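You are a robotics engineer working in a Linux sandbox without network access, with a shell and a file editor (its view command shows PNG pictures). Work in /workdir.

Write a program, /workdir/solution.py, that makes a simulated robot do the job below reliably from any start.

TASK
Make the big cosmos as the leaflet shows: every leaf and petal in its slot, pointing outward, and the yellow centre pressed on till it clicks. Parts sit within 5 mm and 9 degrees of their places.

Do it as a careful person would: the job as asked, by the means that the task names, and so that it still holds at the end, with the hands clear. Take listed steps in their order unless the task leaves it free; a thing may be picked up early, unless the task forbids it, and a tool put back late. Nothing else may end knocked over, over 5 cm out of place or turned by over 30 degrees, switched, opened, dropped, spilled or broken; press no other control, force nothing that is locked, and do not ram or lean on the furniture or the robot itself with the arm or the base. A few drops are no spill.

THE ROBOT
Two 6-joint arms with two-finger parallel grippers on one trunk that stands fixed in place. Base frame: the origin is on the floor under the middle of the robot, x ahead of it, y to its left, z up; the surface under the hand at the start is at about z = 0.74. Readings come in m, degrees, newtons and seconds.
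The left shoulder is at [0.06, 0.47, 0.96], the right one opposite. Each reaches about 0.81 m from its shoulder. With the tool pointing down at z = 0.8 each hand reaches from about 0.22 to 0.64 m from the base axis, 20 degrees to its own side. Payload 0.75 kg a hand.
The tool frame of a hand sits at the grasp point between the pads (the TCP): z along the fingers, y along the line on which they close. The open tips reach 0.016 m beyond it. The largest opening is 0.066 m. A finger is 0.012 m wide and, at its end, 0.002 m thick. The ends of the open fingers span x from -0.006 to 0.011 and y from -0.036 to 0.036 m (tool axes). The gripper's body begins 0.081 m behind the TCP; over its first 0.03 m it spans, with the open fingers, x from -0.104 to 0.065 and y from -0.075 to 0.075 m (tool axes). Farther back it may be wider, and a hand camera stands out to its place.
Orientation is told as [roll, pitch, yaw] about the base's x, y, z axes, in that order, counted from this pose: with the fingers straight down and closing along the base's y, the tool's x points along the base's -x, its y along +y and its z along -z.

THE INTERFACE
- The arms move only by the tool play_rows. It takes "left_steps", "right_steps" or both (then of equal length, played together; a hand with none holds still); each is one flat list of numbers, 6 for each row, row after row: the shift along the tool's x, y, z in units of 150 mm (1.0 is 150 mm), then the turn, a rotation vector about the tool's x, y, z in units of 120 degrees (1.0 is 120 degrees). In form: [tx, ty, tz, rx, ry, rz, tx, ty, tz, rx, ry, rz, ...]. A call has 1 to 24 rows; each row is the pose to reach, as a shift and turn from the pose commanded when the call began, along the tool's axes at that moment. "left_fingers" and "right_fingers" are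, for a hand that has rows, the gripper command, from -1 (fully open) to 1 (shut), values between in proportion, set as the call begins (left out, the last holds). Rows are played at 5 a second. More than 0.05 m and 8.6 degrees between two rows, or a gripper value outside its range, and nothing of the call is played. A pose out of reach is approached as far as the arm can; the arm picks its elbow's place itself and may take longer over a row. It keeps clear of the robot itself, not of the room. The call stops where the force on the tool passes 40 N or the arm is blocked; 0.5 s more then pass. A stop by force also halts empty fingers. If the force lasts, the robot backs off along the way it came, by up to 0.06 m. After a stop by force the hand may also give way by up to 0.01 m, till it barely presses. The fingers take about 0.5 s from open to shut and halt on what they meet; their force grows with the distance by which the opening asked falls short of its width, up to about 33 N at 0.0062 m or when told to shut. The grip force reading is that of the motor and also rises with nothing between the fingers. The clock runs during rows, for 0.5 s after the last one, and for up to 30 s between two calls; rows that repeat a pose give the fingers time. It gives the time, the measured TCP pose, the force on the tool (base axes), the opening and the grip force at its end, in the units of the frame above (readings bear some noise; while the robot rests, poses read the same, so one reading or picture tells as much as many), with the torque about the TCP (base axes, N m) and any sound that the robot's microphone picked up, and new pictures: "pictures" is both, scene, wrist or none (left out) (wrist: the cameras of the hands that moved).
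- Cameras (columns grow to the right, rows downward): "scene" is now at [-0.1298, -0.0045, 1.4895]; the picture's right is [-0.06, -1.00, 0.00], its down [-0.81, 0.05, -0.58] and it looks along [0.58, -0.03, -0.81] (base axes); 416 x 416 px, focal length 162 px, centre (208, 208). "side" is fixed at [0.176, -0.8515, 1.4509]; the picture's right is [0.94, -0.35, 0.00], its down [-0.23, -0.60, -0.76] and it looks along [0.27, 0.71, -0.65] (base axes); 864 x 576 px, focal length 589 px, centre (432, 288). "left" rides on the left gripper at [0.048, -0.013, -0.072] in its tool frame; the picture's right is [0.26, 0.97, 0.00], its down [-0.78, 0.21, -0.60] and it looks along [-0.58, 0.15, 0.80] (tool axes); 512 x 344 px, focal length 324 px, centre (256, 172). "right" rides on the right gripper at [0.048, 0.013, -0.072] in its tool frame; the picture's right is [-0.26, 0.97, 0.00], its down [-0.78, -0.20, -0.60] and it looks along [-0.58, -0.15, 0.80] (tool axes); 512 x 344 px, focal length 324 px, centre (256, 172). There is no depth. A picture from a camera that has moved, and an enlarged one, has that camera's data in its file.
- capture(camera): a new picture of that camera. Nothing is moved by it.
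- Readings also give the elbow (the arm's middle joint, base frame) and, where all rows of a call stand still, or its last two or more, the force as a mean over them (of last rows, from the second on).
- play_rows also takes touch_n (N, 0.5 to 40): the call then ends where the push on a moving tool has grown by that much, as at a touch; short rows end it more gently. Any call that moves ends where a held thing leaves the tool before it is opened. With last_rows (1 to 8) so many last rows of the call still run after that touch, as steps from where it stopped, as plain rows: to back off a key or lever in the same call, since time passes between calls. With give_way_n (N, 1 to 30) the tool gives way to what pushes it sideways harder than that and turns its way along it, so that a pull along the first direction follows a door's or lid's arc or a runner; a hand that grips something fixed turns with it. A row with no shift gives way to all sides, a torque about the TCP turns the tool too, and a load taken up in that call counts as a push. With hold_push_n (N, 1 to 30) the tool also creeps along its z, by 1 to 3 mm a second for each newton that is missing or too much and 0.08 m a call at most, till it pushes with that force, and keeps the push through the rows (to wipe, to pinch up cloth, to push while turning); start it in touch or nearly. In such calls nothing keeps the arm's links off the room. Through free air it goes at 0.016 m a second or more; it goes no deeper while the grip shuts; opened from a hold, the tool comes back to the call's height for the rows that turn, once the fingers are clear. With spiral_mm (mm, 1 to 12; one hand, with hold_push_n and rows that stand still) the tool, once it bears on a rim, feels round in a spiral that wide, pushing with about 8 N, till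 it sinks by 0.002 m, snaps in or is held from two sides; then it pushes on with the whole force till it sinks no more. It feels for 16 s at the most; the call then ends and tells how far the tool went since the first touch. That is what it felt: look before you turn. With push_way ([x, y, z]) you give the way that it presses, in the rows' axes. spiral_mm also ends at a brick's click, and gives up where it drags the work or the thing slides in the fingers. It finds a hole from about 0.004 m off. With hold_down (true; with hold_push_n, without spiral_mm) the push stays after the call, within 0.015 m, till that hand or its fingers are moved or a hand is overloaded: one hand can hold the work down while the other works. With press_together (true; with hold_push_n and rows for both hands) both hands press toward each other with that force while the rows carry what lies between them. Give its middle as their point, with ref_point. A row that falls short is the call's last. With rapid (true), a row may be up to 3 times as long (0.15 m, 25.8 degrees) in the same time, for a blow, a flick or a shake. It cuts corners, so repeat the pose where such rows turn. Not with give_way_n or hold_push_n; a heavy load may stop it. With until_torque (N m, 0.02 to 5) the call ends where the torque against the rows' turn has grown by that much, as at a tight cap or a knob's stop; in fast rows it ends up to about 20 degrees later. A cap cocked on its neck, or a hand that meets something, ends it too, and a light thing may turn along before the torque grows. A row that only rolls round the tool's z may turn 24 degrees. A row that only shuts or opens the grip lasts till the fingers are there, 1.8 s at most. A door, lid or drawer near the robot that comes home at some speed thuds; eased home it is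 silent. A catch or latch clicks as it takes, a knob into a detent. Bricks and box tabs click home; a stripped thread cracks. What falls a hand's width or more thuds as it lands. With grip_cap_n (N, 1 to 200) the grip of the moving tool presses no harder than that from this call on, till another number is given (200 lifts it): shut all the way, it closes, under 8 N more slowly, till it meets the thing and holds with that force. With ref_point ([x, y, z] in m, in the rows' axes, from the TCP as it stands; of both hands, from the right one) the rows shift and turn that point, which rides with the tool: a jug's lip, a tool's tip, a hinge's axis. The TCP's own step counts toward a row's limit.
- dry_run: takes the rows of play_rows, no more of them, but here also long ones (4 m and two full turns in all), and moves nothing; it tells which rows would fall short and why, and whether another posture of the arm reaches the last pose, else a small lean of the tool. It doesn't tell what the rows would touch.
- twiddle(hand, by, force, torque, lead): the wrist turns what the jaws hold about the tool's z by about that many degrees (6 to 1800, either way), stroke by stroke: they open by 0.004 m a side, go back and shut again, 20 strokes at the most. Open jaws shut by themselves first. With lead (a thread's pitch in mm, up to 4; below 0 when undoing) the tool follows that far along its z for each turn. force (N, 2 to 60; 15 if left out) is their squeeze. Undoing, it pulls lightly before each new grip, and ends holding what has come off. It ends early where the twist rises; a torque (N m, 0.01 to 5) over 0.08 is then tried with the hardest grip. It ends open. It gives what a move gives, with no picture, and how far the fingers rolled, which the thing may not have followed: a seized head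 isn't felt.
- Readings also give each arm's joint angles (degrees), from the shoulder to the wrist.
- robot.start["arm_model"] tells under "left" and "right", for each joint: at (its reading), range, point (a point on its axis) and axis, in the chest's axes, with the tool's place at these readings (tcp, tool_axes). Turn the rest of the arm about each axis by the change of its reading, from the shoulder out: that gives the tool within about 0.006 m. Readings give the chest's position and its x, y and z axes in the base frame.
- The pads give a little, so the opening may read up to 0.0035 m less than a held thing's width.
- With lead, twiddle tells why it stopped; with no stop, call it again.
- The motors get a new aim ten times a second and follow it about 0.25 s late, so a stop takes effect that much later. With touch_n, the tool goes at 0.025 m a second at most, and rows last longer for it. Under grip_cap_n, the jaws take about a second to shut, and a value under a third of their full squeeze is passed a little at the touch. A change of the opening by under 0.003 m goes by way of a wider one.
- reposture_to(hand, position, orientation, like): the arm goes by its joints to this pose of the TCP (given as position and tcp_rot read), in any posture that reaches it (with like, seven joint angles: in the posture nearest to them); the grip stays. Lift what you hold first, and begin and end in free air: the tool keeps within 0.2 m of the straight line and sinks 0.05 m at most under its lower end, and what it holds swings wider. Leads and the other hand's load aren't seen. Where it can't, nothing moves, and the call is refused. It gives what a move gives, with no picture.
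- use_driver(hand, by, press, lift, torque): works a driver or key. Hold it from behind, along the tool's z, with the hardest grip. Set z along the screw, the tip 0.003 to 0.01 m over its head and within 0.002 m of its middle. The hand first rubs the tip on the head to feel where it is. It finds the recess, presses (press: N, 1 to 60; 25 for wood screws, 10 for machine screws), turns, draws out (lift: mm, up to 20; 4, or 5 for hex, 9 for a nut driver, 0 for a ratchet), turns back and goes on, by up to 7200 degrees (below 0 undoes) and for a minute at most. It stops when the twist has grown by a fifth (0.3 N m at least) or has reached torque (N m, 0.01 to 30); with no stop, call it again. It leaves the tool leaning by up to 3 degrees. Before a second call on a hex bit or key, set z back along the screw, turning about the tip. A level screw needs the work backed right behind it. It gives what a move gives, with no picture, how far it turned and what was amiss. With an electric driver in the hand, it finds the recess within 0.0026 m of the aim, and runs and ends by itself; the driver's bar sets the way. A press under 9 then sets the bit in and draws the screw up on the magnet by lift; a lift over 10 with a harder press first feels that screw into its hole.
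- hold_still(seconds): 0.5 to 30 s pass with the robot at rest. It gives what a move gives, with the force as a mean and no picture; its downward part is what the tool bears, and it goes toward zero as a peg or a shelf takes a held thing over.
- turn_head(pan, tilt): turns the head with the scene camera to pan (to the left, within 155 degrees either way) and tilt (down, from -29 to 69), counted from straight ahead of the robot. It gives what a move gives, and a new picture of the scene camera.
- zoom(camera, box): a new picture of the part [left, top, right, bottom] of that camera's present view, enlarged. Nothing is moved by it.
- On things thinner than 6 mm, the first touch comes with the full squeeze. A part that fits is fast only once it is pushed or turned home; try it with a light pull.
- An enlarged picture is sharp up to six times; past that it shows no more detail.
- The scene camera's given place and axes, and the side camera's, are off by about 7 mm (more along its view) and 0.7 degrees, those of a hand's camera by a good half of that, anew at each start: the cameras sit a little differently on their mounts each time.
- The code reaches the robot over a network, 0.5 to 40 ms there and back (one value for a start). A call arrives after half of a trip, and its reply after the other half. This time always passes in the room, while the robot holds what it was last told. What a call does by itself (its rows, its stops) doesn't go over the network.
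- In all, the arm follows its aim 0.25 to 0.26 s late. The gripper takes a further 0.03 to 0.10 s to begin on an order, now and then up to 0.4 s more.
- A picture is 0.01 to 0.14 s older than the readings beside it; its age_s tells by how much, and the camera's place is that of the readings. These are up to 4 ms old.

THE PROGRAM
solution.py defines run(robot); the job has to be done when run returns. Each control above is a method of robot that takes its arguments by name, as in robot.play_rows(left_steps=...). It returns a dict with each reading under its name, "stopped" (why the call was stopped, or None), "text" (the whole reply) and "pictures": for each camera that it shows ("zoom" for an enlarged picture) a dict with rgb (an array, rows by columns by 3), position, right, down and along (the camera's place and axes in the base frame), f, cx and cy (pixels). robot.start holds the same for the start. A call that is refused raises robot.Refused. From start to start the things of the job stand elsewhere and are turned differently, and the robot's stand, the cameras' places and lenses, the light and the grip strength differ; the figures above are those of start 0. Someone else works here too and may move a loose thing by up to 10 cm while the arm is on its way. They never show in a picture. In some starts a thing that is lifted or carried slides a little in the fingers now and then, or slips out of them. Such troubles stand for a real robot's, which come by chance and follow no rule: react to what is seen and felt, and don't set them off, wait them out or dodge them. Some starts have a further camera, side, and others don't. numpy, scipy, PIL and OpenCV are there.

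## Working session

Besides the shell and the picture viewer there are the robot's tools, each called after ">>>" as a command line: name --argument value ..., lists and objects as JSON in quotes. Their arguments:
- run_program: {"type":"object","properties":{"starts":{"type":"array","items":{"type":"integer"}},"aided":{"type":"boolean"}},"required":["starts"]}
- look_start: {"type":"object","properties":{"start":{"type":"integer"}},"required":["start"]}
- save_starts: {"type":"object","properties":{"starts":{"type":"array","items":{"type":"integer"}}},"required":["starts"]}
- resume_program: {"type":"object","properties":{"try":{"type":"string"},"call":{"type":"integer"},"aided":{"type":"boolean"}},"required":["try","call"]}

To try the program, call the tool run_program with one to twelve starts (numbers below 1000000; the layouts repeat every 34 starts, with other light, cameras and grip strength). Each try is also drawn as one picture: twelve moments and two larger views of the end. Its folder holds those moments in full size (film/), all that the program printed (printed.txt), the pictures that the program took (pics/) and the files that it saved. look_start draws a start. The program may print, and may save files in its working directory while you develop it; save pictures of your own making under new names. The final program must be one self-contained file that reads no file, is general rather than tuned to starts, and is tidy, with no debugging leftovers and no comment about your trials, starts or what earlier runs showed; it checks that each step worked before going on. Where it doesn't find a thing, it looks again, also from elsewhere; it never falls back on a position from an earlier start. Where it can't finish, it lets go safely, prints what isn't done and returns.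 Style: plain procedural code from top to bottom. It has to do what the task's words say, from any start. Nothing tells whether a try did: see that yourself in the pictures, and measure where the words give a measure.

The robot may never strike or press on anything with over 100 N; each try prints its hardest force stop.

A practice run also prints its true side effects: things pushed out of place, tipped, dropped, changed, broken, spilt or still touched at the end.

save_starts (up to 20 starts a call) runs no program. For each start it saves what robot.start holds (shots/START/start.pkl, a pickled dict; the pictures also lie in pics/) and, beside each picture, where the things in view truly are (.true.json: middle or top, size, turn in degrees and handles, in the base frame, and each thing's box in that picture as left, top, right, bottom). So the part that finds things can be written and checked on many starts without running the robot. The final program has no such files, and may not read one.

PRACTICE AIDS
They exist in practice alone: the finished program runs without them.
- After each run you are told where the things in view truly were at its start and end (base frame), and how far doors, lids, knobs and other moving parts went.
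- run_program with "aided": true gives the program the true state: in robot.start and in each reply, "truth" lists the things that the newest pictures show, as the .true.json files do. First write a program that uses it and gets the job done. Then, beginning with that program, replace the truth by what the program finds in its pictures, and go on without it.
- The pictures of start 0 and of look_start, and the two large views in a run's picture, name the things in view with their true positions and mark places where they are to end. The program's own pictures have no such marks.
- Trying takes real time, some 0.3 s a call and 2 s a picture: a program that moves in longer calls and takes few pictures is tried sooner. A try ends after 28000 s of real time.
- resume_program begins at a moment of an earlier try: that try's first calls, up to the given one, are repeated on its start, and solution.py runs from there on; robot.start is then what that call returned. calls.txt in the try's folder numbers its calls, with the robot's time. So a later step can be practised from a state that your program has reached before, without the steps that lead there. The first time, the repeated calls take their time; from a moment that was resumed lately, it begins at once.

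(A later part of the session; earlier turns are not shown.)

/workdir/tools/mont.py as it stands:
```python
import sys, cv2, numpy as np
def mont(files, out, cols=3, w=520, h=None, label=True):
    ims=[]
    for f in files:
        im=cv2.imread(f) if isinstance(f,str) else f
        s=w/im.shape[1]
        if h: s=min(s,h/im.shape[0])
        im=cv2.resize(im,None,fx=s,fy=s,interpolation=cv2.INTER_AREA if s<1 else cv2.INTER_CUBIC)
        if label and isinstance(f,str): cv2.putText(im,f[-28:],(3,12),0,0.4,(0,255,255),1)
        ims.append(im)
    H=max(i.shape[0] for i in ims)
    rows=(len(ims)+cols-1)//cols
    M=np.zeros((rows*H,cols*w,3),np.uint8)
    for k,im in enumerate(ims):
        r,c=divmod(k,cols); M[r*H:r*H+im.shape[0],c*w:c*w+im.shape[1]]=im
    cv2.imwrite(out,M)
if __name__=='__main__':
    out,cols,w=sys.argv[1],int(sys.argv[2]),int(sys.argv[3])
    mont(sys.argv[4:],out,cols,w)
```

View /workdir/tmp/a.png

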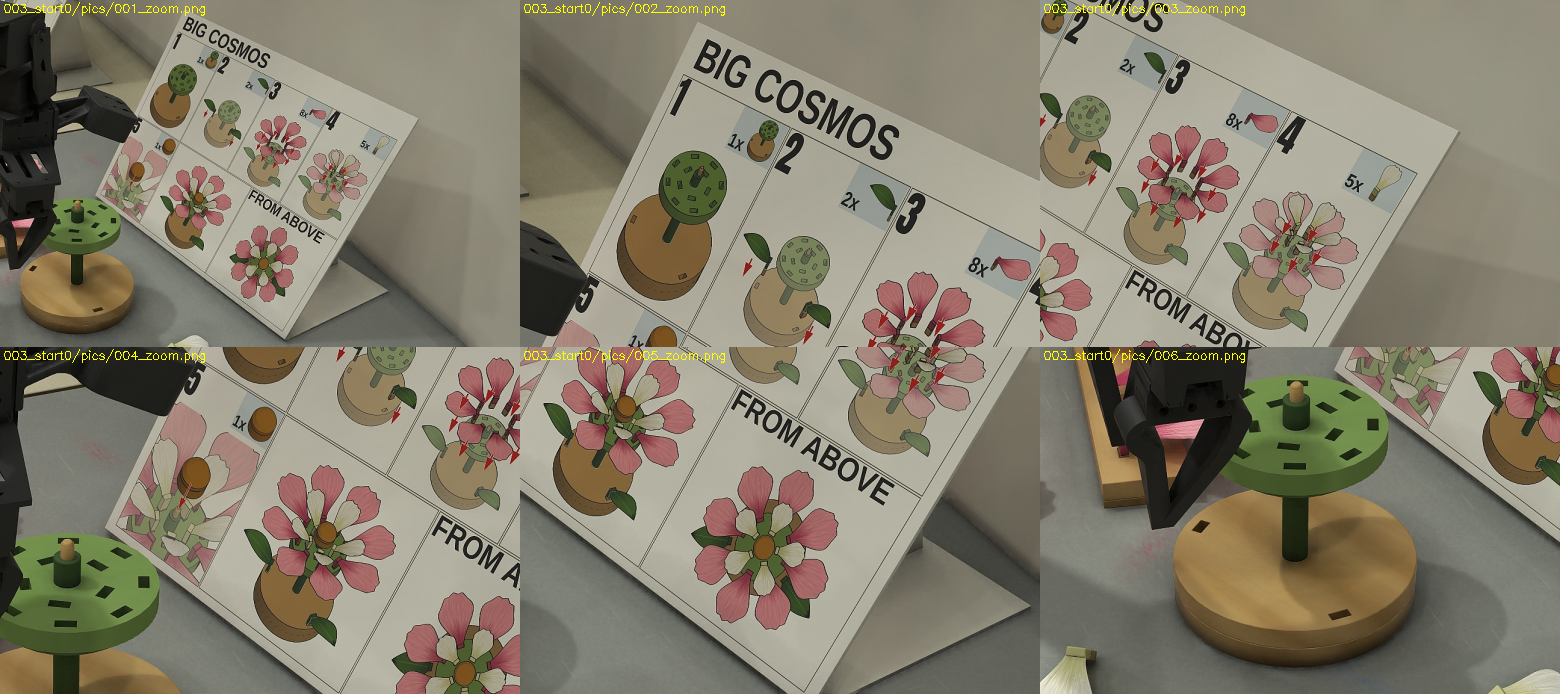

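View /workdir/tmp/b.png

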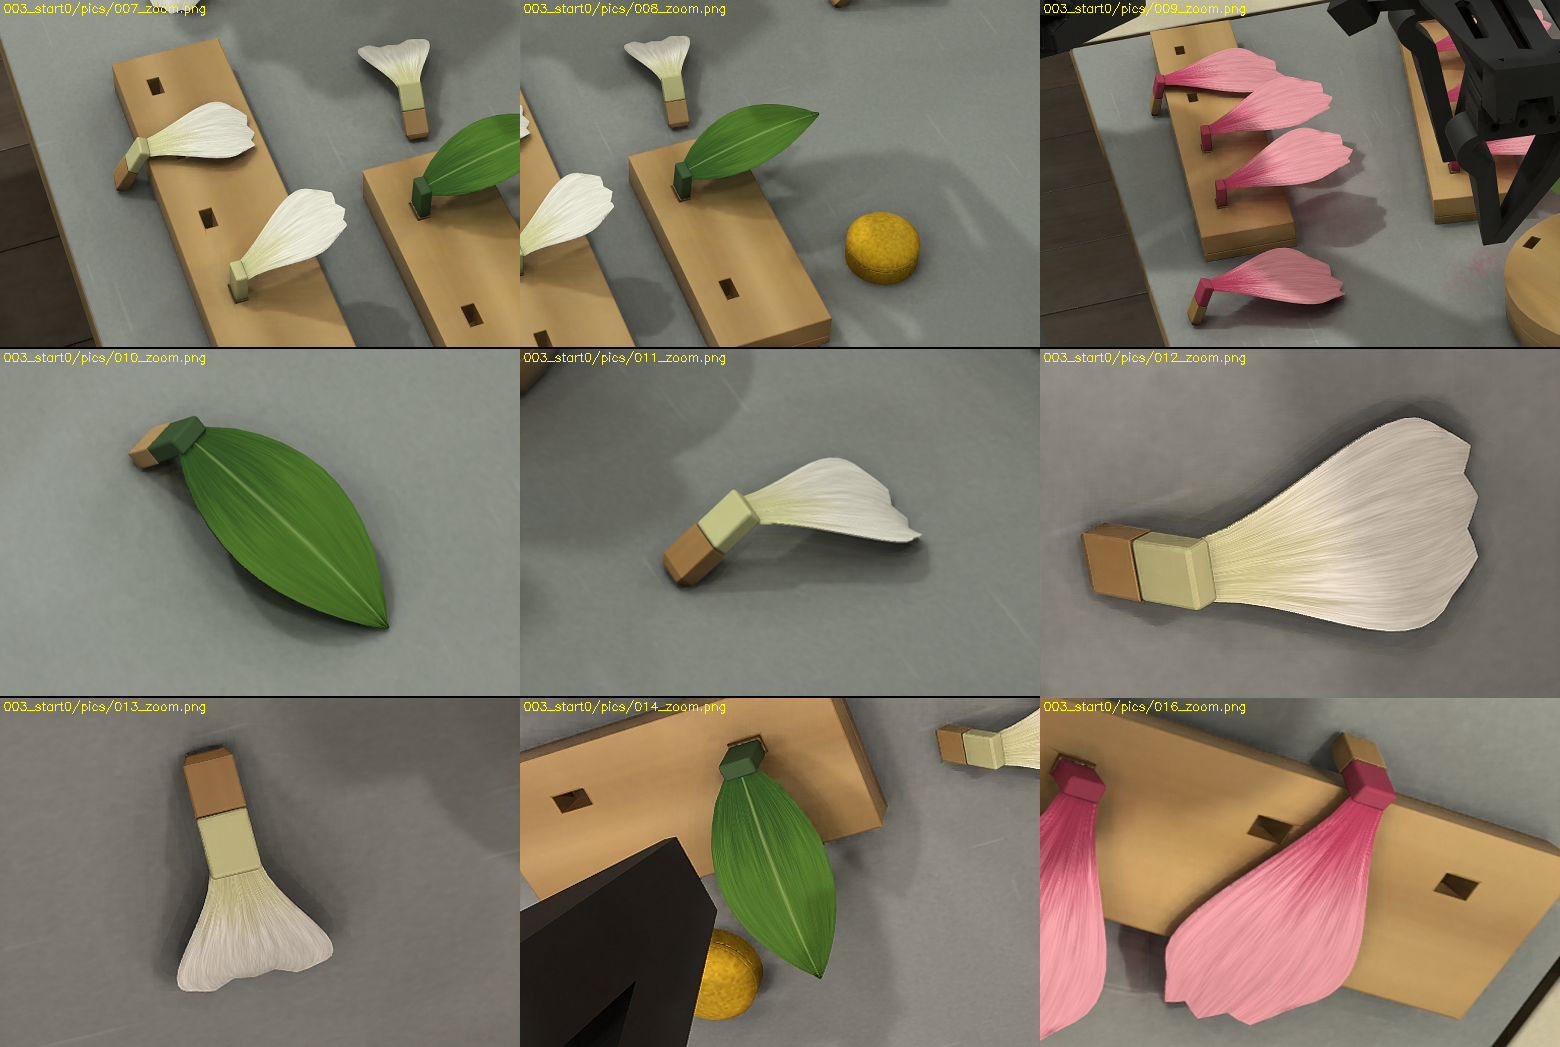

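View /workdir/tmp/c.png

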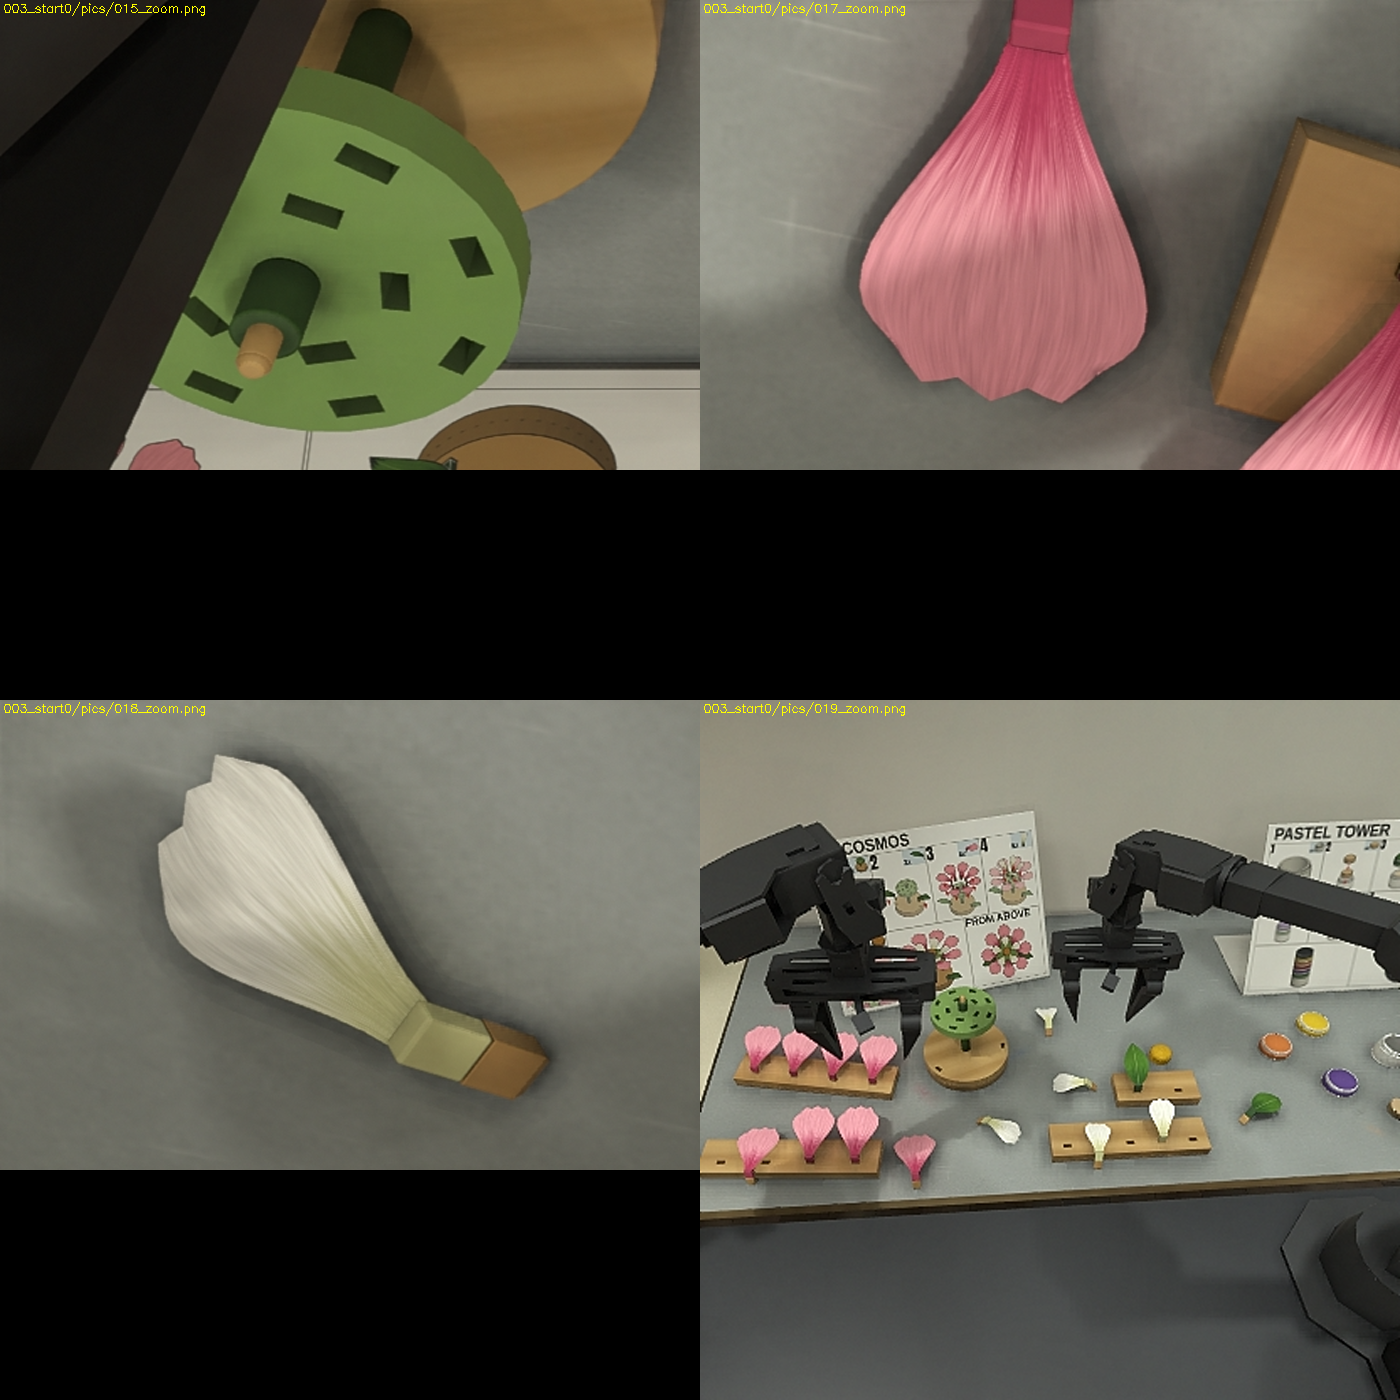

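```bash
cd /workdir; cat > tools/lay.py <<'E'
import json,glob,numpy as np,cv2,pickle
from collections import Counter
ims=[]
for s in range(20):
    T={}
    t=json.load(open(f'shots/{s}/pics/000_scene.true.json'))['things']
    d=pickle.load(open(f'shots/{s}/start.pkl','rb'))
    print(s, Counter(x['name'] for x in t), list(d['pictures']))
    for x in t:
        print('   ',x['name'][:7],x['centre'],x['yaw'],x['tilt'], end=';')
    print()
E
python3 tools/lay.py | cut -c1-1100
```

```text
0 Counter({'large petal': 8, 'small petal': 5, 'crepe leaf': 2, 'flower stand': 1}) ['scene', 'right', 'left', 'side']
    flower  [0.524, 0.013, 0.816] -68.0 0;    large p [0.315, 0.1, 0.742] 3.0 27;    large p [0.337, 0.349, 0.749] -4.0 19;    large p [0.355, 0.258, 0.767] -4.0 4;    large p [0.35, 0.188, 0.767] -4.0 4;    large p [0.544, 0.373, 0.767] -11.0 4;    large p [0.531, 0.305, 0.767] -11.0 4;    large p [0.519, 0.236, 0.767] -11.0 4;    large p [0.506, 0.167, 0.767] -11.0 4;    small p [0.364, -0.033, 0.742] -122.0 47;    small p [0.606, -0.144, 0.742] -1.0 47;    small p [0.317, -0.189, 0.752] -5.0 32;    small p [0.34, -0.291, 0.772] 0.0 4;    small p [0.445, -0.173, 0.742] 81.0 47;    crepe l [0.453, -0.274, 0.77] -1.0 4;    crepe l [0.375, -0.478, 0.742] -61.0 34;
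1 Counter({'large petal': 8, 'small petal': 5, 'crepe leaf': 2, 'flower stand': 1}) ['scene', 'right', 'left', 'side']
    flower  [0.445, 0.056, 0.816] 81.0 0;    large p [0.34, 0.436, 0.767] -1.0 4;    large p [0.338, 0.366, 0.767] -1.0 4;    large p [0.337, 0.296, 0.767] -1.0 4;    large p [0.335, 0.226, 0.767] -1.0 4;    large p [0.565, 0.51, 0.742] 93.0 27;    large p [0.525, 0.399, 0.742] -149.0 27;    large p [0.478, 0.294, 0.767] -1.0 4;    large p [0.483, 0.2, 0.752] -175.0 15;    small p [0.311, 0.135, 0.742] -13.0 47;    small p [0.34, -0.115, 0.752] 155.0 33;    small p [0.316, 0.046, 0.742] -56.0 47;    small p [0.608, -0.173, 0.742] 88.0 47;    small p [0.34, -0.373, 0.742] 51.0 47;    crepe l [0.58, 0.01, 0.742] -94.0 34;    crepe l [0.507, -0.411, 0.742] -123.0 34;
2 Counter({'large petal': 8, 'small petal': 5, 'crepe leaf': 2, 'flower stand': 1}) ['scene', 'right', 'left', 'side']
    flower  [0.55, 0.044, 0.816] -150.0 0;    large p [0.354, 0.487, 0.752] -51.0 15;    large p [0.393, 0.356, 0.767] -2.0 4;    large p [0.39, 0.286, 0.767] -2.0 4;    large p [0.388, 0.216, 0.767] -2.0 4;    large p [0.492, 0.448, 0.742] 166.0 27;    large p [0.624, 0.376, 0.767] 0.0 4;    large p [0.624, 0.306, 0.767] 0.0 4;    large p [0.625, 0.236, 0.767] 0.0 4;    small p [0.348, 0.048, 0.742] -50.0 47;    small p [0.353, -0.179, 0.752] -48.0 34;    small p [0.486, -0.124, 0.742] -47.0 47;    small p [0.596, -0.386, 0.742] -5.0 47;    small p [0.395, -0.365, 0.752] 114.0 32;    crepe l [0.526, -0.282, 0.752] 149.0 22;    crepe l [0.631, -0.111, 0.742] 36.0 34;
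3 Counter({'large petal': 8, 'small petal': 5, 'crepe leaf': 2, 'flower stand': 1}) ['scene', 'right', 'left', 'side']
    flower  [0.484, 0.022, 0.816] -89.0 0;    large p [0.336, 0.47, 0.742] 37.0 27;    large p [0.343, 0.31, 0.767] 3.0 4;    large p [0.347, 0.24, 0.767] 3.0 4;    large p [0.339, -0.019, 0.742] -113.0 27;    large p [0.597, 0.363, 0.742] 3.0 27;    large p [0.484, 0.32, 0.767] 0.0 4;    large p [0.484, 0.25, 0.767] 0.0 4;    large p [0.485, 0.157, 0.752] 172.0 15;    small p [0.298, -0.137, 0.752] -73.0 32;    small p [0.45, -0.11, 0.742] 13.0 47;    small p [0.619, -0.112, 0.742] -15.0 47;    small p [0.591, -0.208, 0.742] -55.0 47;    small p [0.554, -0.283, 0.742] 121.0 47;    crepe l [0.451, -0.241, 0.77] -11.0 4;    crepe l [0.563, -0.44, 0.742] -78.0 34;
4 Counter({'large petal': 8, 'small petal': 5, 'crepe leaf': 2, 'flower stand': 1}) ['scene', 'right', 'left', 'side']
    flower  [0.495, -0.007, 0.816] -48.0 0;    large p [0.325, 0.465, 0.742] -32.0 27;    large p [0.345, 0.312, 0.767] 0.0 4;    large p [0.345, 0.242, 0.767] 0.0 4;    large p [0.345, 0.172, 0.767] 0.0 4;    large p [0.517, 0.392, 0.767] 8.0 4;    large p [0.527, 0.323, 0.767] 8.0 4;    large p [0.537, 0.254, 0.767] 8.0 4;    large p [0.547, 0.184, 0.767] 8.0 4;    small p [0.351, -0.076, 0.742] -32.0 47;    small p [0.385, -0.436, 0.742] -81.0 47;    small p [0.303, 0.065, 0.742] 90.0 47;    small p [0.281, -0.238, 0.743] 72.0 51;    small p [0.301, -0.448, 0.742] -73.0 47;    crepe l [0.48, -0.326, 0.744] -111.0 54;    crepe l [0.514, -0.171, 0.742] 58.0 34;
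5 Counter({'large petal': 8, 'small petal': 5, 'crepe leaf': 2, 'flower stand': 1}) ['scene', 'right', 'left', 'side']
    flower  [0.575, 0.113, 0.816] -24.0 0;    large p [0.377, 0.581, 0.752] -111.0 16;    large p [0.399, 0.45, 0.767] 1.0 4;    large p [0.347, 0.347, 0.752] 1.0 15;    large p [0.379, 0.239, 0.752] 106.0 15;    large p [0.663, 0.532, 0.742] 131.0 27;    large p [0.534, 0.47, 0.767] 0.0 4;    large p [0.534, 0.4, 0.767] 0.0 4;    large p [0.598, 0.284, 0.742] 2.0 27;    small p [0.35, 0.034, 0.745] 31.0 57;    small p [0.405, 0.133, 0.742] 1.0 47;    small p [0.392, -0.1, 0.772] 0.0 4;    small p [0.343, -0.289, 0.742] 176.0 47;    small p [0.69, -0.093, 0.742] -14.0 47;    crepe l [0.46, -0.036, 0.742] -175.0 34;    crepe l [0.514, -0.185, 0.77] 0.0 4;
6 Counter({'large petal': 8, 'small petal': 5, 'crepe leaf': 2, 'flower stand': 1}) ['scene', 'right', 'left', 'side']
    flower  [0.501, 0.092, 0.816] 144.0 0;    large p [0.335, 0.459, 0.752] -153.0 15;    large p [0.315, 0.141, 0.742] 154.0 27;    large p [0.344, 0.359, 0.767] 4.0 4;    large p [0.348, 0.289, 0.767] 4.0 4;    large p [0.551, 0.528, 0.752] -140.0 15;    large p [0.549, 0.399, 0.767] 8.0 4;    large p [0.559, 0.33, 0.767] 8.0 4;    large p [0.569, 0.26, 0.767] 8.0 4;    small p [0.326, -0.061, 0.772] 9.0 4;    small p [0.303, 0.04, 0.742] 168.0 47;    small p [0.347, -0.144, 0.752] 172.0 32;    small p [0.409, -0.353, 0.742] 99.0 47;    small p [0.559, -0.193, 0.742] -129.0 47;    crepe l [0.677, -0.123, 0.742] -83.0 34;    crepe l [0.312, -0.402, 0.742] -132.0 34;
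7 Counter({'large petal': 8, 'small petal': 5, 'crepe leaf': 2, 'flower stand': 1}) ['scene', 'right', 'left', 'side']
    flower  [0.569, -0.1, 0.816] 3.0 0;    large p [0.354, 0.43, 0.745] -155.0 38;    large p [0.404, 0.32, 0.767] 0.0 4;    large p [0.404, 0.25, 0.767] 0.0 4;    large p [0.404, 0.18, 0.767] 0.0 4;    large p [0.61, 0.45, 0.742] 77.0 27;    large p [0.534, 0.32, 0.767] 0.0 4;    large p [0.435, 0.07, 0.742] -77.0 27;    large p [0.552, 0.186, 0.752] 157.0 15;    small p [0.306, -0.337, 0.742] 100.0 47;    small p [0.343, -0.242, 0.752] -13.0 32;    small p [0.407, -0.078, 0.742] 176.0 47;    small p [0.392, -0.3, 0.772] 0.0 4;    small p [0.365, -0.467, 0.742] -149.0 47;    crepe l [0.625, -0.257, 0.742] 110.0 34;    crepe l [0.471, -0.377, 0.752] 89.0 22;
8 Counter({'large petal': 8, 'small petal': 5, 'crepe leaf': 2, 'flower stand': 1}) ['scene', 'right', 'left', 'side']
    flower  [0.552, -0.008, 0.816] -176.0 0;    large p [0.389, 0.368, 0.767] 5.0 4;    large p [0.395, 0.298, 0.767] 5.0 4;    large p [0.402, 0.228, 0.767] 5.0 4;    large p [0.364, 0.107, 0.752] 113.0 15;    large p [0.555, 0.356, 0.767] 5.0 4;    large p [0.561, 0.286, 0.767] 5.0 4;    large p [0.568, 0.217, 0.767] 5.0 4;    large p [0.574, 0.147, 0.767] 5.0 4;    small p [0.412, -0.266, 0.752] 106.0 32;    small p [0.316, -0.378, 0.742] -77.0 47;    small p [0.413, -0.053, 0.742] -61.0 47;    small p [0.392, -0.35, 0.772] 0.0 4;    small p [0.41, -0.513, 0.742] 170.0 47;    crepe l [0.679, -0.286, 0.742] 64.0 34;    crepe l [0.561, -0.14, 0.742] 159.0 34;
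9 Counter({'large petal': 8, 'small petal': 5, 'crepe leaf': 2, 'flower stand': 1}) ['scene', 'right', 'left', 'side']
    flower  [0.463, 0.0, 0.816] -90.0 0;    large p [0.335, 0.398, 0.767] 1.0 4;    large p [0.321, 0.073, 0.742] -73.0 27;    large p [0.338, 0.258, 0.767] 1.0 4;    large p [0.339, 0.188, 0.767] 1.0 4;    large p [0.539, 0.455, 0.742] -104.0 27;    large p [0.548, 0.285, 0.742] -101.0 27;    large p [0.456, 0.145, 0.745] -171.0 38;    large p [0.303, -0.057, 0.742] -57.0 27;    small p [0.627, -0.072, 0.742] 89.0 47;    small p [0.489, -0.468, 0.742] -151.0 47;    small p [0.339, -0.272, 0.772] -13.0 4;    small p [0.357, -0.178, 0.752] 162.0 34;    small p [0.317, -0.369, 0.772] -13.0 4;    crepe l [0.565, -0.237, 0.742] -120.0 34;    crepe l [0.33, -0.459, 0.742] 7.0 34;
10 Counter({'large petal': 8, 'small petal': 5, 'crepe leaf': 2, 'flower stand': 1}) ['scene', 'right', 'left', 'side']
    flower  [0.457, -0.105, 0.816] -87.0 0;    large p [0.347, 0.253, 0.767] -1.0 4;    large p [0.345, 0.183, 0.767] -1.0 4;    large p [0.325, 0.079, 0.752] -136.0 15;    large p [0.304, -0.123, 0.742] -123.0 27;    large p [0.601, 0.193, 0.742] -72.0 27;    large p [0.466, 0.252, 0.752] -159.0 15;    large p [0.484, 0.15, 0.767] 0.0 4;    large p [0.484, 0.08, 0.767] 0.0 4;    small p [0.587, -0.413, 0.742] -123.0 47;    small p [0.361, -0.236, 0.747] 131.0 41;    small p [0.364, -0.54, 0.742] -3.0 47;    small p [0.327, -0.334, 0.752] 16.0 32;    small p [0.355, -0.394, 0.752] -176.0 32;    crepe l [0.466, -0.317, 0.746] 146.0 36;    crepe l [0.609, -0.13, 0.742] -13.0 34;
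11 Counter({'large petal': 8, 'small petal': 5, 'crepe leaf': 2, 'flower stand': 1}) ['scene', 'right', 'left', 'side']
    flower  [0.558, -0.142, 0.816] -99.0 0;    large p [0.389, 0.212, 0.767] 3.0 4;    large p [0.392, 0.142, 0.767] 3.0 4;    large p [0.396, 0.072, 0.767] 3.0 4;    large p [0.35, -0.217, 0.742] 166.0 27;    large p [0.636, 0.138, 0.742] -87.0 27;    large p [0.595, 0.263, 0.742] 100.0 27;    large p [0.527, 0.128, 0.767] 1.0 4;    large p [0.528, 0.058, 0.767] 1.0 4;    small p [0.317, -0.32, 0.742] -109.0 47;    small p [0.37, -0.088, 0.742] 119.0 47;    small p [0.463, -0.285, 0.742] 65.0 47;    small p [0.697, -0.283, 0.742] 41.0 47;    small p [0.489, -0.629, 0.742] 168.0 47;    crepe l [0.543, -0.45, 0.77] 15.0 4;    crepe l [0.589, -0.27, 0.742] -5.0 34;
12 Counter({'large petal': 8, 'small petal': 5, 'crepe leaf': 2, 'flower stand': 1}) ['scene', 'right', 'left', 'side']
    flower  [0.485, -0.011, 0.816] -174.0 0;    large p [0.354, 0.39, 0.767] 0.0 4;    large p [0.354, 0.32, 0.767] 0.0 4;    large p [0.354, 0.25, 0.767] 0.0 4;    large p [0.312, 0.144, 0.744] -22.0 33;    large p [0.57, 0.442, 0.742] -88.0 27;    large p [0.484, 0.32, 0.767] 0.0 4;    large p [0.484, 0.25, 0.767] 0.0 4;    large p [0.548, 0.163, 0.742] 7.0 27;    small p [0.32, -0.006, 0.742] 70.0 47;    small p [0.65, -0.044, 0.742] -2.0 47;    small p [0.363, -0.481, 0.742] 105.0 47;    small p [0.322, -0.121, 0.745] -141.0 57;    small p [0.556, -0.282, 0.742] -141.0 47;    crepe l [0.451, -0.238, 0.77] 5.0 4;    crepe l [0.457, -0.308, 0.77] 5.0 4;
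13 Counter({'large petal': 8, 'small petal': 5, 'crepe leaf': 2, 'flower stand': 1}) ['scene', 'right', 'left', 'side']
    flower  [0.525, -0.088, 0.816] 169.0 0;    large p [0.369, -0.064, 0.742] -87.0 27;    large p [0.339, 0.232, 0.752] 86.0 15;    large p [0.345, 0.377, 0.745] 23.0 35;    large p [0.41, 0.134, 0.767] 1.0 4;    large p [0.544, 0.364, 0.767] 1.0 4;    large p [0.545, 0.294, 0.767] 1.0 4;    large p [0.546, 0.224, 0.767] 1.0 4;    large p [0.531, 0.093, 0.742] -148.0 27;    small p [0.319, -0.336, 0.742] -114.0 47;    small p [0.392, -0.25, 0.772] 0.0 4;    small p [0.583, -0.221, 0.742] -165.0 47;    small p [0.401, -0.373, 0.752] -126.0 32;    small p [0.345, -0.493, 0.742] -88.0 47;    crepe l [0.517, -0.481, 0.742] 9.0 34;    crepe l [0.718, -0.269, 0.742] 137.0 34;
14 Counter({'large petal': 8, 'small petal': 5, 'crepe leaf': 2, 'flower stand': 1}) ['scene', 'right', 'left', 'side']
    flower  [0.506, -0.035, 0.816] -6.0 0;    large p [0.294, 0.381, 0.743] 76.0 31;    large p [0.355, 0.272, 0.767] -1.0 4;    large p [0.354, 0.202, 0.767] -1.0 4;    large p [0.353, 0.132, 0.767] -1.0 4;    large p [0.562, 0.343, 0.767] -15.0 4;    large p [0.544, 0.275, 0.767] -15.0 4;    large p [0.311, 0.027, 0.742] -93.0 27;    large p [0.508, 0.14, 0.767] -15.0 4;    small p [0.457, -0.165, 0.742] 130.0 47;    small p [0.35, -0.246, 0.772] 3.0 4;    small p [0.353, -0.296, 0.772] 3.0 4;    small p [0.568, -0.46, 0.742] -168.0 47;    small p [0.69, -0.25, 0.742] 19.0 47;    crepe l [0.348, -0.097, 0.742] -84.0 34;    crepe l [0.333, -0.49, 0.742] 147.0 34;
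15 Counter({'large petal': 8, 'small petal': 5, 'crepe leaf': 2, 'flower stand': 1}) ['scene', 'right', 'left', 'side']
    flower  [0.613, -0.051, 0.816] -111.0 0;    large p [0.457, 0.357, 0.767] 1.0 4;    large p [0.458, 0.287, 0.767] 1.0 4;    large p [0.459, 0.217, 0.767] 1.0 4;    large p [0.46, 0.147, 0.767] 1.0 4;    large p [0.67, 0.383, 0.742] -55.0 29;    large p [0.732, 0.257, 0.742] -86.0 27;    large p [0.444, 0.001, 0.742] -119.0 27;    large p [0.598, 0.142, 0.767] 0.0 4;    small p [0.461, -0.412, 0.744] 86.0 52;    small p [0.671, -0.53, 0.742] -70.0 47;    small p [0.457, -0.096, 0.742] 106.0 47;    small p [0.414, -0.329, 0.752] 14.0 32;    small p [0.519, -0.541, 0.742] -64.0 47;    crepe l [0.647, -0.202, 0.742] 82.0 34;    crepe l [0.596, -0.383, 0.744] 98.0 54;
16 Counter({'large petal': 8, 'small petal': 5, 'crepe leaf': 2, 'flower stand': 1}) ['scene', 'right', 'left', 'side']
    flower  [0.612, -0.052, 0.816] 170.0 0;    large p [0.45, 0.401, 0.767] 0.0 4;    large p [0.45, 0.331, 0.767] 0.0 4;    large p [0.45, 0.261, 0.767] 0.0 4;    large p [0.45, 0.191, 0.767] 0.0 4;    large p [0.584, 0.39, 0.767] 0.0 4;    large p [0.584, 0.32, 0.767] 0.0 4;    large p [0.584, 0.25, 0.767] 0.0 4;    large p [0.641, 0.135, 0.742] 134.0 27;    small p [0.447, 0.011, 0.742] 64.0 47;    small p [0.402, -0.481, 0.742] -91.0 47;    small p [0.455, 0.09, 0.743] -109.0 50;    small p [0.704, -0.33, 0.742] 159.0 47;    small p [0.442, -0.342, 0.772] -1.0 4;    crepe l [0.537, -0.217, 0.752] -60.0 22;    crepe l [0.471, -0.491, 0.742] -117.0 34;
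17 Counter({'large petal': 8, 'small petal': 5, 'crepe leaf': 2, 'flower stand': 1}) ['scene', 'right', 'left', 'side']
    flower  [0.508, 0.097, 0.816] -3.0 0;    large p [0.318, 0.549, 0.742] 56.0 27;    large p [0.32, 0.384, 0.752] -49.0 15;    large p [0.327, 0.158, 0.742] -38.0 27;    large p [0.359, 0.268, 0.749] -176.0 18;    large p [0.486, 0.558, 0.742] -4.0 27;    large p [0.486, 0.398, 0.767] 1.0 4;    large p [0.593, 0.267, 0.742] -85.0 27;    large p [0.491, 0.252, 0.744] 70.0 32;    small p [0.391, -0.024, 0.742] 80.0 47;    small p [0.358, 0.068, 0.742] -178.0 47;    small p [0.684, -0.178, 0.742] -6.0 47;    small p [0.308, -0.074, 0.752] -44.0 32;    small p [0.416, -0.335, 0.742] 94.0 47;    crepe l [0.483, -0.168, 0.752] 179.0 22;    crepe l [0.587, -0.099, 0.742] -153.0 34;
18 Counter({'large petal': 8, 'small petal': 5, 'crepe leaf': 2, 'flower stand': 1}) ['scene', 'right', 'left', 'side']
    flower  [0.572, 0.191, 0.816] -4.0 0;    large p [0.363, 0.516, 0.752] 47.0 15;    large p [0.386, 0.203, 0.742] 166.0 27;    large p [0.408, 0.097, 0.742] -165.0 27;    large p [0.346, 0.32, 0.75] -57.0 19;    large p [0.615, 0.593, 0.742] -132.0 27;    large p [0.512, 0.488, 0.767] -6.0 4;    large p [0.505, 0.419, 0.767] -6.0 4;    large p [0.498, 0.349, 0.767] -6.0 4;    small p [0.38, -0.003, 0.772] 5.0 4;    small p [0.462, -0.013, 0.742] 105.0 47;    small p [0.388, -0.103, 0.772] 5.0 4;    small p [0.516, -0.33, 0.742] -107.0 47;    small p [0.439, -0.35, 0.742] -70.0 47;    crepe l [0.589, -0.16, 0.742] -154.0 34;    crepe l [0.546, 0.035, 0.742] -133.0 34;
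19 Counter({'large petal': 8, 'small petal': 5, 'crepe leaf': 2, 'flower stand': 1}) ['scene', 'right', 'left', 'side']
    flower  [0.5, 0.045, 0.816] -84.0 0;    large p [0.356, 0.451, 0.767] -4.0 4;    large p [0.351, 0.381, 0.767] -4.0 4;    large p [0.346, 0.311, 0.767] -4.0 4;    large p [0.342, 0.241, 0.767] -4.0 4;    large p [0.467, 0.468, 0.752] -74.0 15;    large p [0.566, 0.205, 0.742] -78.0 27;    large p [0.587, 0.372, 0.742] 8.0 27;    large p [0.328, 0.134, 0.742] -145.0 27;    small p [0.307, 0.006, 0.742] 153.0 47;    small p [0.432, -0.106, 0.742] 67.0 47;    small p [0.345, -0.25, 0.752] -122.0 32;    small p [0.319, -0.405, 0.742] 142.0 47;    small p [0.336, -0.311, 0.772] 5.0 4;    crepe l [0.558, -0.236, 0.742] -72.0 34;    crepe l [0.443, -0.386, 0.752] 94.0 22;
```

```bash
cd /workdir; cat > tools/top.py <<'E'
import numpy as np,cv2,pickle,sys
sys.path.insert(0,'tools')
from mont import mont
ims=[]
for s in range(20):
    d=pickle.load(open(f'shots/{s}/start.pkl','rb'))
    c=d['pictures']['side'] if 'side' in d['pictures'] else d['pictures']['scene']
    X,Y=np.meshgrid(np.linspace(0.8,0.2,300),np.linspace(0.7,-0.7,700),indexing='ij')
    P=np.stack([X,Y,np.full_like(X,0.755)],-1)-c['position']
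    z=P@c['along']; u=P@c['right']/z*c['f']+c['cx']; v=P@c['down']/z*c['f']+c['cy']
    im=cv2.remap(c['rgb'][...,::-1].copy(),u.astype('f4'),v.astype('f4'),cv2.INTER_LINEAR)
    cv2.putText(im,str(s),(5,20),0,0.7,(0,255,255),2)
    ims.append(im)
mont(ims[:10],'tmp/a.png',2,700); mont(ims[10:],'tmp/b.png',2,700)
E
python3 tools/top.py
```

```text
(no output)
```

View /workdir/tmp/a.png

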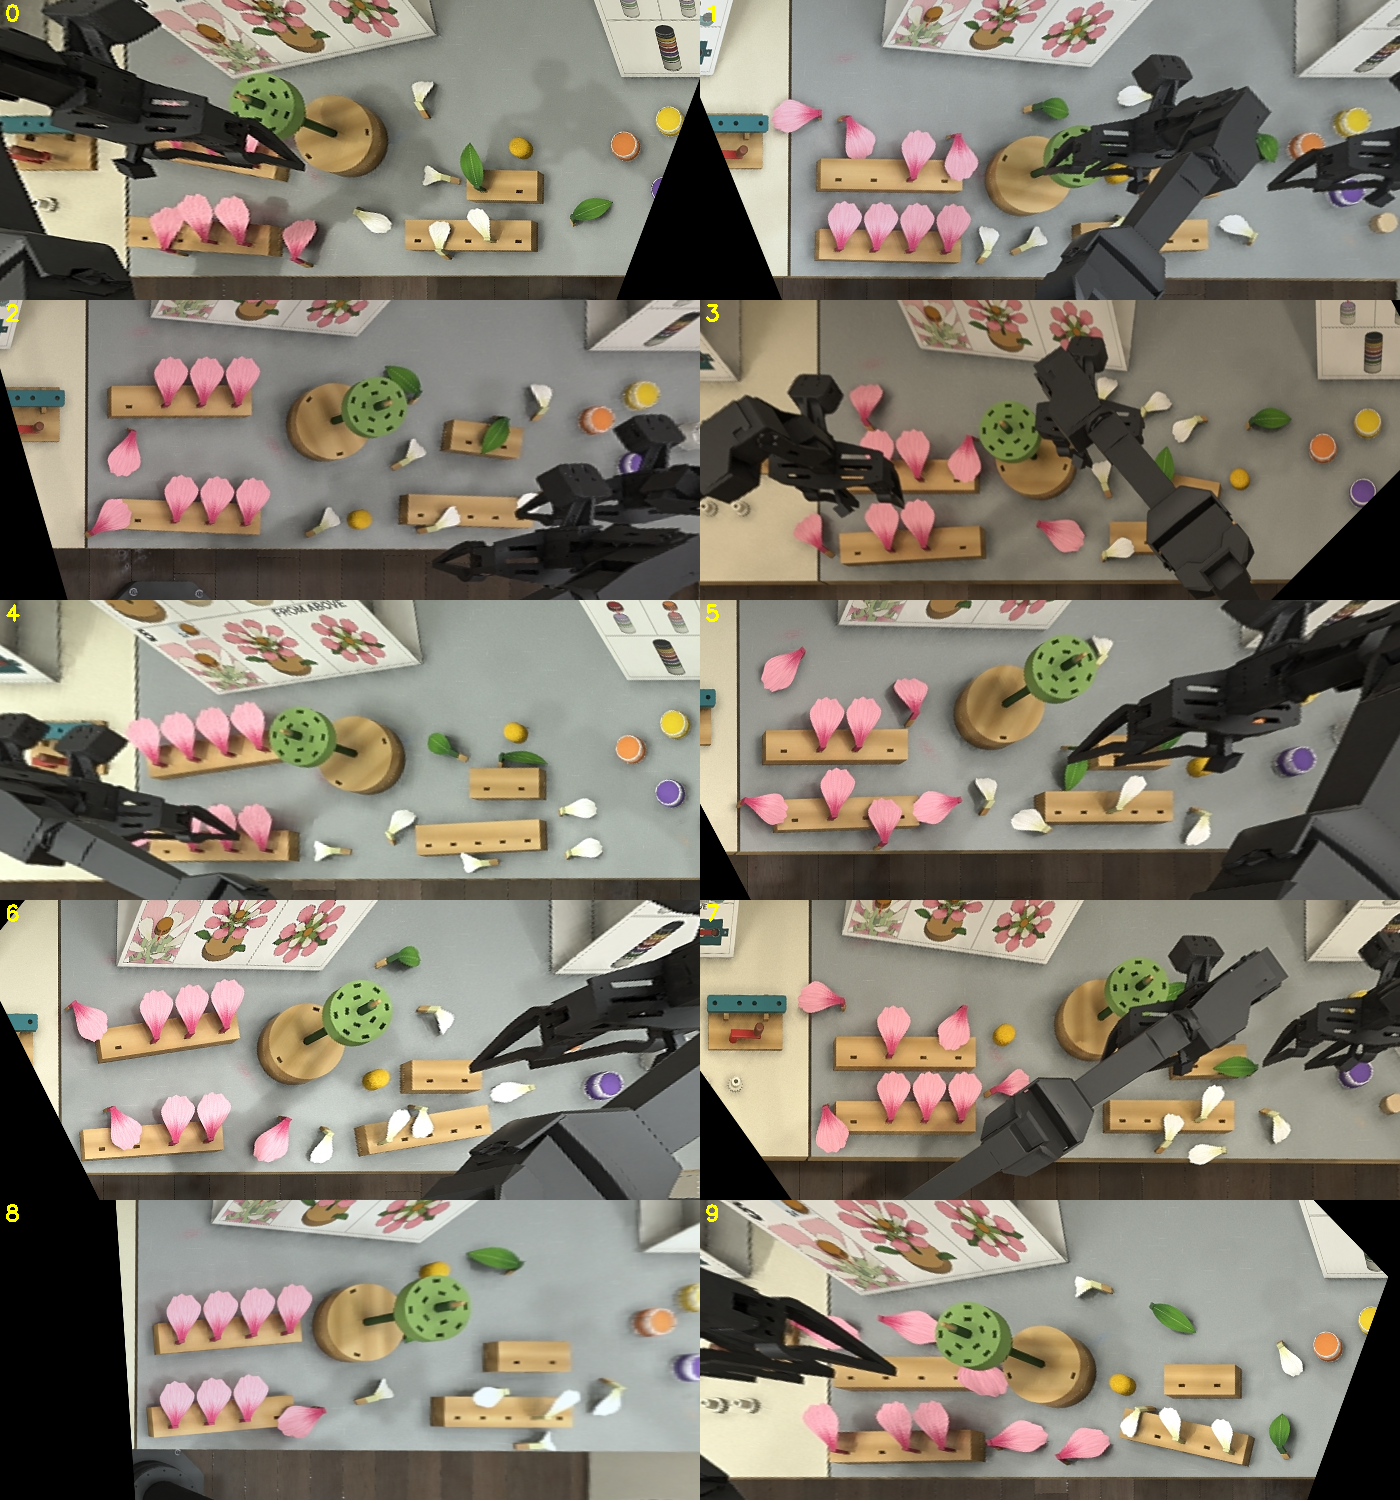

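```bash
cd /workdir; mkdir -p dev; cat > dev/kin.py <<'E'
import numpy as np, pickle
from scipy.spatial.transform import Rotation as Rot
def fk_model(m,q):
    R=np.eye(3); t=np.zeros(3)
    for i in range(7):
        a=np.array(m['axis'][i],float)
        if not a.any(): continue
        a/=np.linalg.norm(a)
        p=np.array(m['point'][i]); Ri=Rot.from_rotvec(a*np.radians(q[i]-m['at'][i])).as_matrix()
        t=t+R@(p-Ri@p); R=R@Ri
    return R@np.array(m['tcp'])+t, R@np.array(m['tool_axes']).T
if __name__=='__main__':
    np.set_printoptions(precision=4,suppress=True)
    for s in (0,1,5):
        d=pickle.load(open(f'shots/{s}/start.pkl','rb'))
        for h in ('left','right'):
            m=d['arm_model'][h]
            R=np.eye(3); t=np.zeros(3)
            print(s,h)
            for i in range(7):
                a=np.array(m['axis'][i],float)
                if not a.any(): continue
                p=np.array(m['point'][i]); print('  ',i,R@p+t,R@a)
                Ri=Rot.from_rotvec(a/np.linalg.norm(a)*np.radians(-m['at'][i])).as_matrix()
                t=t+R@(p-Ri@p); R=R@Ri
            print(*fk_model(m,np.zeros(7)))
    for s in range(20):
        d=pickle.load(open(f'shots/{s}/start.pkl','rb'))
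        print(s,d['chest position'],d['pictures']['scene']['position'],d['pictures']['scene']['f'],d['pictures']['left']['f'],d['pictures']['right']['f'],d['head pan, tilt'], d['left_position'], d['right_position'])
E
python3 dev/kin.py
```

```text
0 left
   0 [ 0.06   0.47  -0.048] [ 0.  0. -1.]
   1 [0.06 0.47 0.  ] [0.0001 1.     0.    ]
   3 [0.1195 0.4699 0.3   ] [0.0001 1.     0.    ]
   4 [0.1195 0.47   0.5   ] [ 0.0001 -0.0001 -1.    ]
   5 [0.1195 0.47   0.6   ] [ 0.0002  1.     -0.    ]
   6 [0.1195 0.4701 0.7048] [ 0.0001  0.     -1.    ]
[0.1195 0.4701 0.7998] [[ 1.      0.0009 -0.0009]
 [-0.0009  1.     -0.    ]
 [ 0.0009  0.      1.    ]]
0 right
   0 [ 0.06   -0.47   -0.0481] [0. 0. 1.]
   1 [ 0.06 -0.47  0.  ] [0. 1. 0.]
   3 [ 0.1196 -0.47    0.3   ] [0. 1. 0.]
   4 [ 0.1195 -0.47    0.5   ] [-0.0001  0.      1.    ]
   5 [ 0.1195 -0.47    0.5999] [-0.0001  0.9999 -0.    ]
   6 [ 0.1195 -0.4699  0.7047] [-0.0001  0.      1.    ]
[ 0.1194 -0.47    0.7997] [[ 1.     -0.0008 -0.0009]
 [ 0.0009  1.      0.    ]
 [ 0.0009  0.      1.    ]]
1 left
   0 [ 0.06   0.47  -0.048] [ 0.  0. -1.]
   1 [0.06 0.47 0.  ] [0. 1. 0.]
   3 [0.1196 0.47   0.3   ] [ 0.  1. -0.]
   4 [0.1196 0.47   0.5   ] [ 0.0001 -0.     -0.9999]
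   5 [0.1196 0.47   0.6   ] [-0.  1.  0.]
   6 [0.1196 0.47   0.7047] [-0.  0. -1.]
[0.1196 0.47   0.7997] [[ 1.      0.0008 -0.0008]
 [-0.0007  1.     -0.    ]
 [ 0.0007 -0.      1.    ]]
1 right
   0 [ 0.06   -0.47   -0.0481] [0. 0. 1.]
   1 [ 0.06 -0.47  0.  ] [0. 1. 0.]
   3 [ 0.1195 -0.47    0.3   ] [0. 1. 0.]
   4 [ 0.1195 -0.47    0.5   ] [-0.0001  0.      1.    ]
   5 [ 0.1195 -0.4701  0.6   ] [-0.      1.     -0.0001]
   6 [ 0.1194 -0.47    0.7047] [-0.0001  0.0001  1.    ]
[ 0.1193 -0.47    0.7998] [[ 1.     -0.0009 -0.0009]
 [ 0.0009  1.      0.0001]
 [ 0.0009 -0.0001  1.    ]]
5 left
   0 [ 0.06   0.47  -0.048] [ 0.  0. -1.]
   1 [0.06 0.47 0.  ] [-0.  1.  0.]
   3 [0.1195 0.47   0.3   ] [-0.  1. -0.]
   4 [0.1195 0.47   0.5   ] [ 0.  0. -1.]
   5 [0.1195 0.47   0.6001] [0. 1. 0.]
   6 [0.1195 0.4701 0.7049] [ 0.  0. -1.]
[0.1195 0.47   0.7998] [[ 1.      0.0008 -0.0007]
 [-0.0008  1.     -0.    ]
 [ 0.0007 -0.      1.    ]]
5 right
   0 [ 0.06   -0.47   -0.0481] [0. 0. 1.]
   1 [ 0.06 -0.47  0.  ] [0. 1. 0.]
   3 [ 0.1196 -0.47    0.3   ] [ 0.  1. -0.]
   4 [ 0.1196 -0.47    0.5   ] [-0.      0.0001  1.    ]
   5 [ 0.1195 -0.47    0.6   ] [ 0.  1. -0.]
   6 [ 0.1195 -0.47    0.7048] [-0.0001  0.0001  1.    ]
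[ 0.1194 -0.47    0.7998] [[ 1.     -0.0007 -0.0009]
 [ 0.0007  1.      0.0001]
 [ 0.001  -0.      1.    ]]
0 [-0.0001, -0.0, 0.9603] [-0.1298 -0.0045  1.4895] 161.8 323.8 323.8 [-3.4, 54.5] [0.2674, 0.1094, 1.0679] [0.3801, -0.1711, 0.9888]
1 [0.0001, 0.0, 0.96] [-0.1358  0.0054  1.4831] 181.9 323.8 323.8 [4.3, 59.5] [0.3746, 0.1829, 0.989] [0.337, -0.1024, 1.0456]
2 [-0.0, 0.0, 0.96] [-0.1265  0.011   1.4945] 156.0 323.8 323.8 [7.8, 50.9] [0.261, 0.1257, 1.0995] [0.3423, -0.0817, 1.0175]
3 [0.0001, 0.0001, 0.9599] [-0.1204  0.0104  1.5035] 190.5 323.8 323.8 [6.9, 44.9] [0.2658, 0.1141, 1.0662] [0.359, -0.213, 1.0101]
4 [0.0001, -0.0001, 0.96] [-0.1196  0.0009  1.5038] 208.3 323.8 323.8 [0.6, 44.7] [0.328, 0.131, 0.9887] [0.269, -0.1048, 1.076]
5 [-0.0001, 0.0, 0.96] [-0.1259  0.022   1.4984] 177.7 323.8 323.8 [15.2, 48.2] [0.3447, 0.2365, 1.0167] [0.2783, -0.0747, 1.0678]
6 [0.0002, 0.0, 0.9598] [-0.1258  0.0022  1.4944] 169.0 323.8 323.8 [1.5, 51.0] [0.3097, 0.1699, 1.0909] [0.3229, -0.1421, 1.0465]
7 [-0.0, -0.0001, 0.9598] [-0.1302  0.002   1.489 ] 163.9 323.8 323.8 [1.5, 54.9] [0.3495, 0.0451, 1.021] [0.357, -0.2161, 1.0234]
8 [0.0001, -0.0001, 0.96] [-0.1155 -0.0058  1.5118] 161.6 323.8 323.8 [-3.6, 39.5] [0.2778, 0.0788, 1.0513] [0.3083, -0.172, 1.0686]
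9 [0.0001, -0.0001, 0.9599] [-0.1337 -0.0011  1.485 ] 213.7 323.8 323.8 [-0.9, 58.0] [0.3413, 0.0876, 0.9871] [0.3075, -0.1742, 1.0716]
10 [-0.0, 0.0001, 0.96] [-0.1292 -0.0177  1.4926] 179.9 323.8 323.8 [-12.9, 52.3] [0.3431, 0.0808, 0.9875] [0.4318, -0.3608, 1.0532]
11 [-0.0, 0.0001, 0.9599] [-0.1296 -0.0108  1.4906] 216.1 323.8 323.8 [-8.0, 53.8] [0.2808, 0.0679, 1.0736] [0.3479, -0.2313, 1.0748]
12 [0.0001, 0.0001, 0.9599] [-0.1335 -0.005   1.4855] 182.2 323.8 323.8 [-3.8, 57.6] [0.3254, 0.1381, 0.9891] [0.3285, -0.1278, 1.0252]
13 [-0.0001, 0.0002, 0.96] [-0.1166 -0.0024  1.5095] 180.6 323.8 323.8 [-1.5, 41.0] [0.2839, 0.0521, 1.0675] [0.2589, -0.1287, 1.0858]
14 [0.0001, 0.0001, 0.96] [-0.1185 -0.0068  1.5062] 168.0 323.8 323.8 [-4.4, 43.1] [0.348, 0.0549, 0.9878] [0.423, -0.3049, 1.0217]
15 [-0.0001, -0.0, 0.96] [-0.1171 -0.0039  1.5086] 213.6 323.8 323.8 [-2.5, 41.6] [0.2819, 0.0621, 1.0523] [0.3056, -0.1766, 1.0811]
16 [-0.0001, -0.0001, 0.9601] [-0.1167 -0.0078  1.5099] 170.4 323.8 323.8 [-4.9, 40.7] [0.3394, 0.095, 0.9887] [0.3134, -0.1631, 1.0714]
17 [0.0, -0.0, 0.96] [-0.1365  0.014   1.4838] 203.6 323.8 323.8 [11.3, 59.0] [0.337, 0.2474, 1.0612] [0.3393, -0.0956, 1.0281]
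18 [-0.0001, -0.0, 0.9601] [-0.118   0.0137  1.5087] 203.7 323.8 323.8 [8.8, 41.5] [0.354, 0.2217, 1.0552] [0.3397, -0.0938, 1.0335]
19 [0.0, 0.0, 0.96] [-0.119   0.0003  1.5048] 197.7 323.8 323.8 [0.2, 44.0] [0.3275, 0.1311, 1.0238] [0.322, -0.1441, 1.0232]
```

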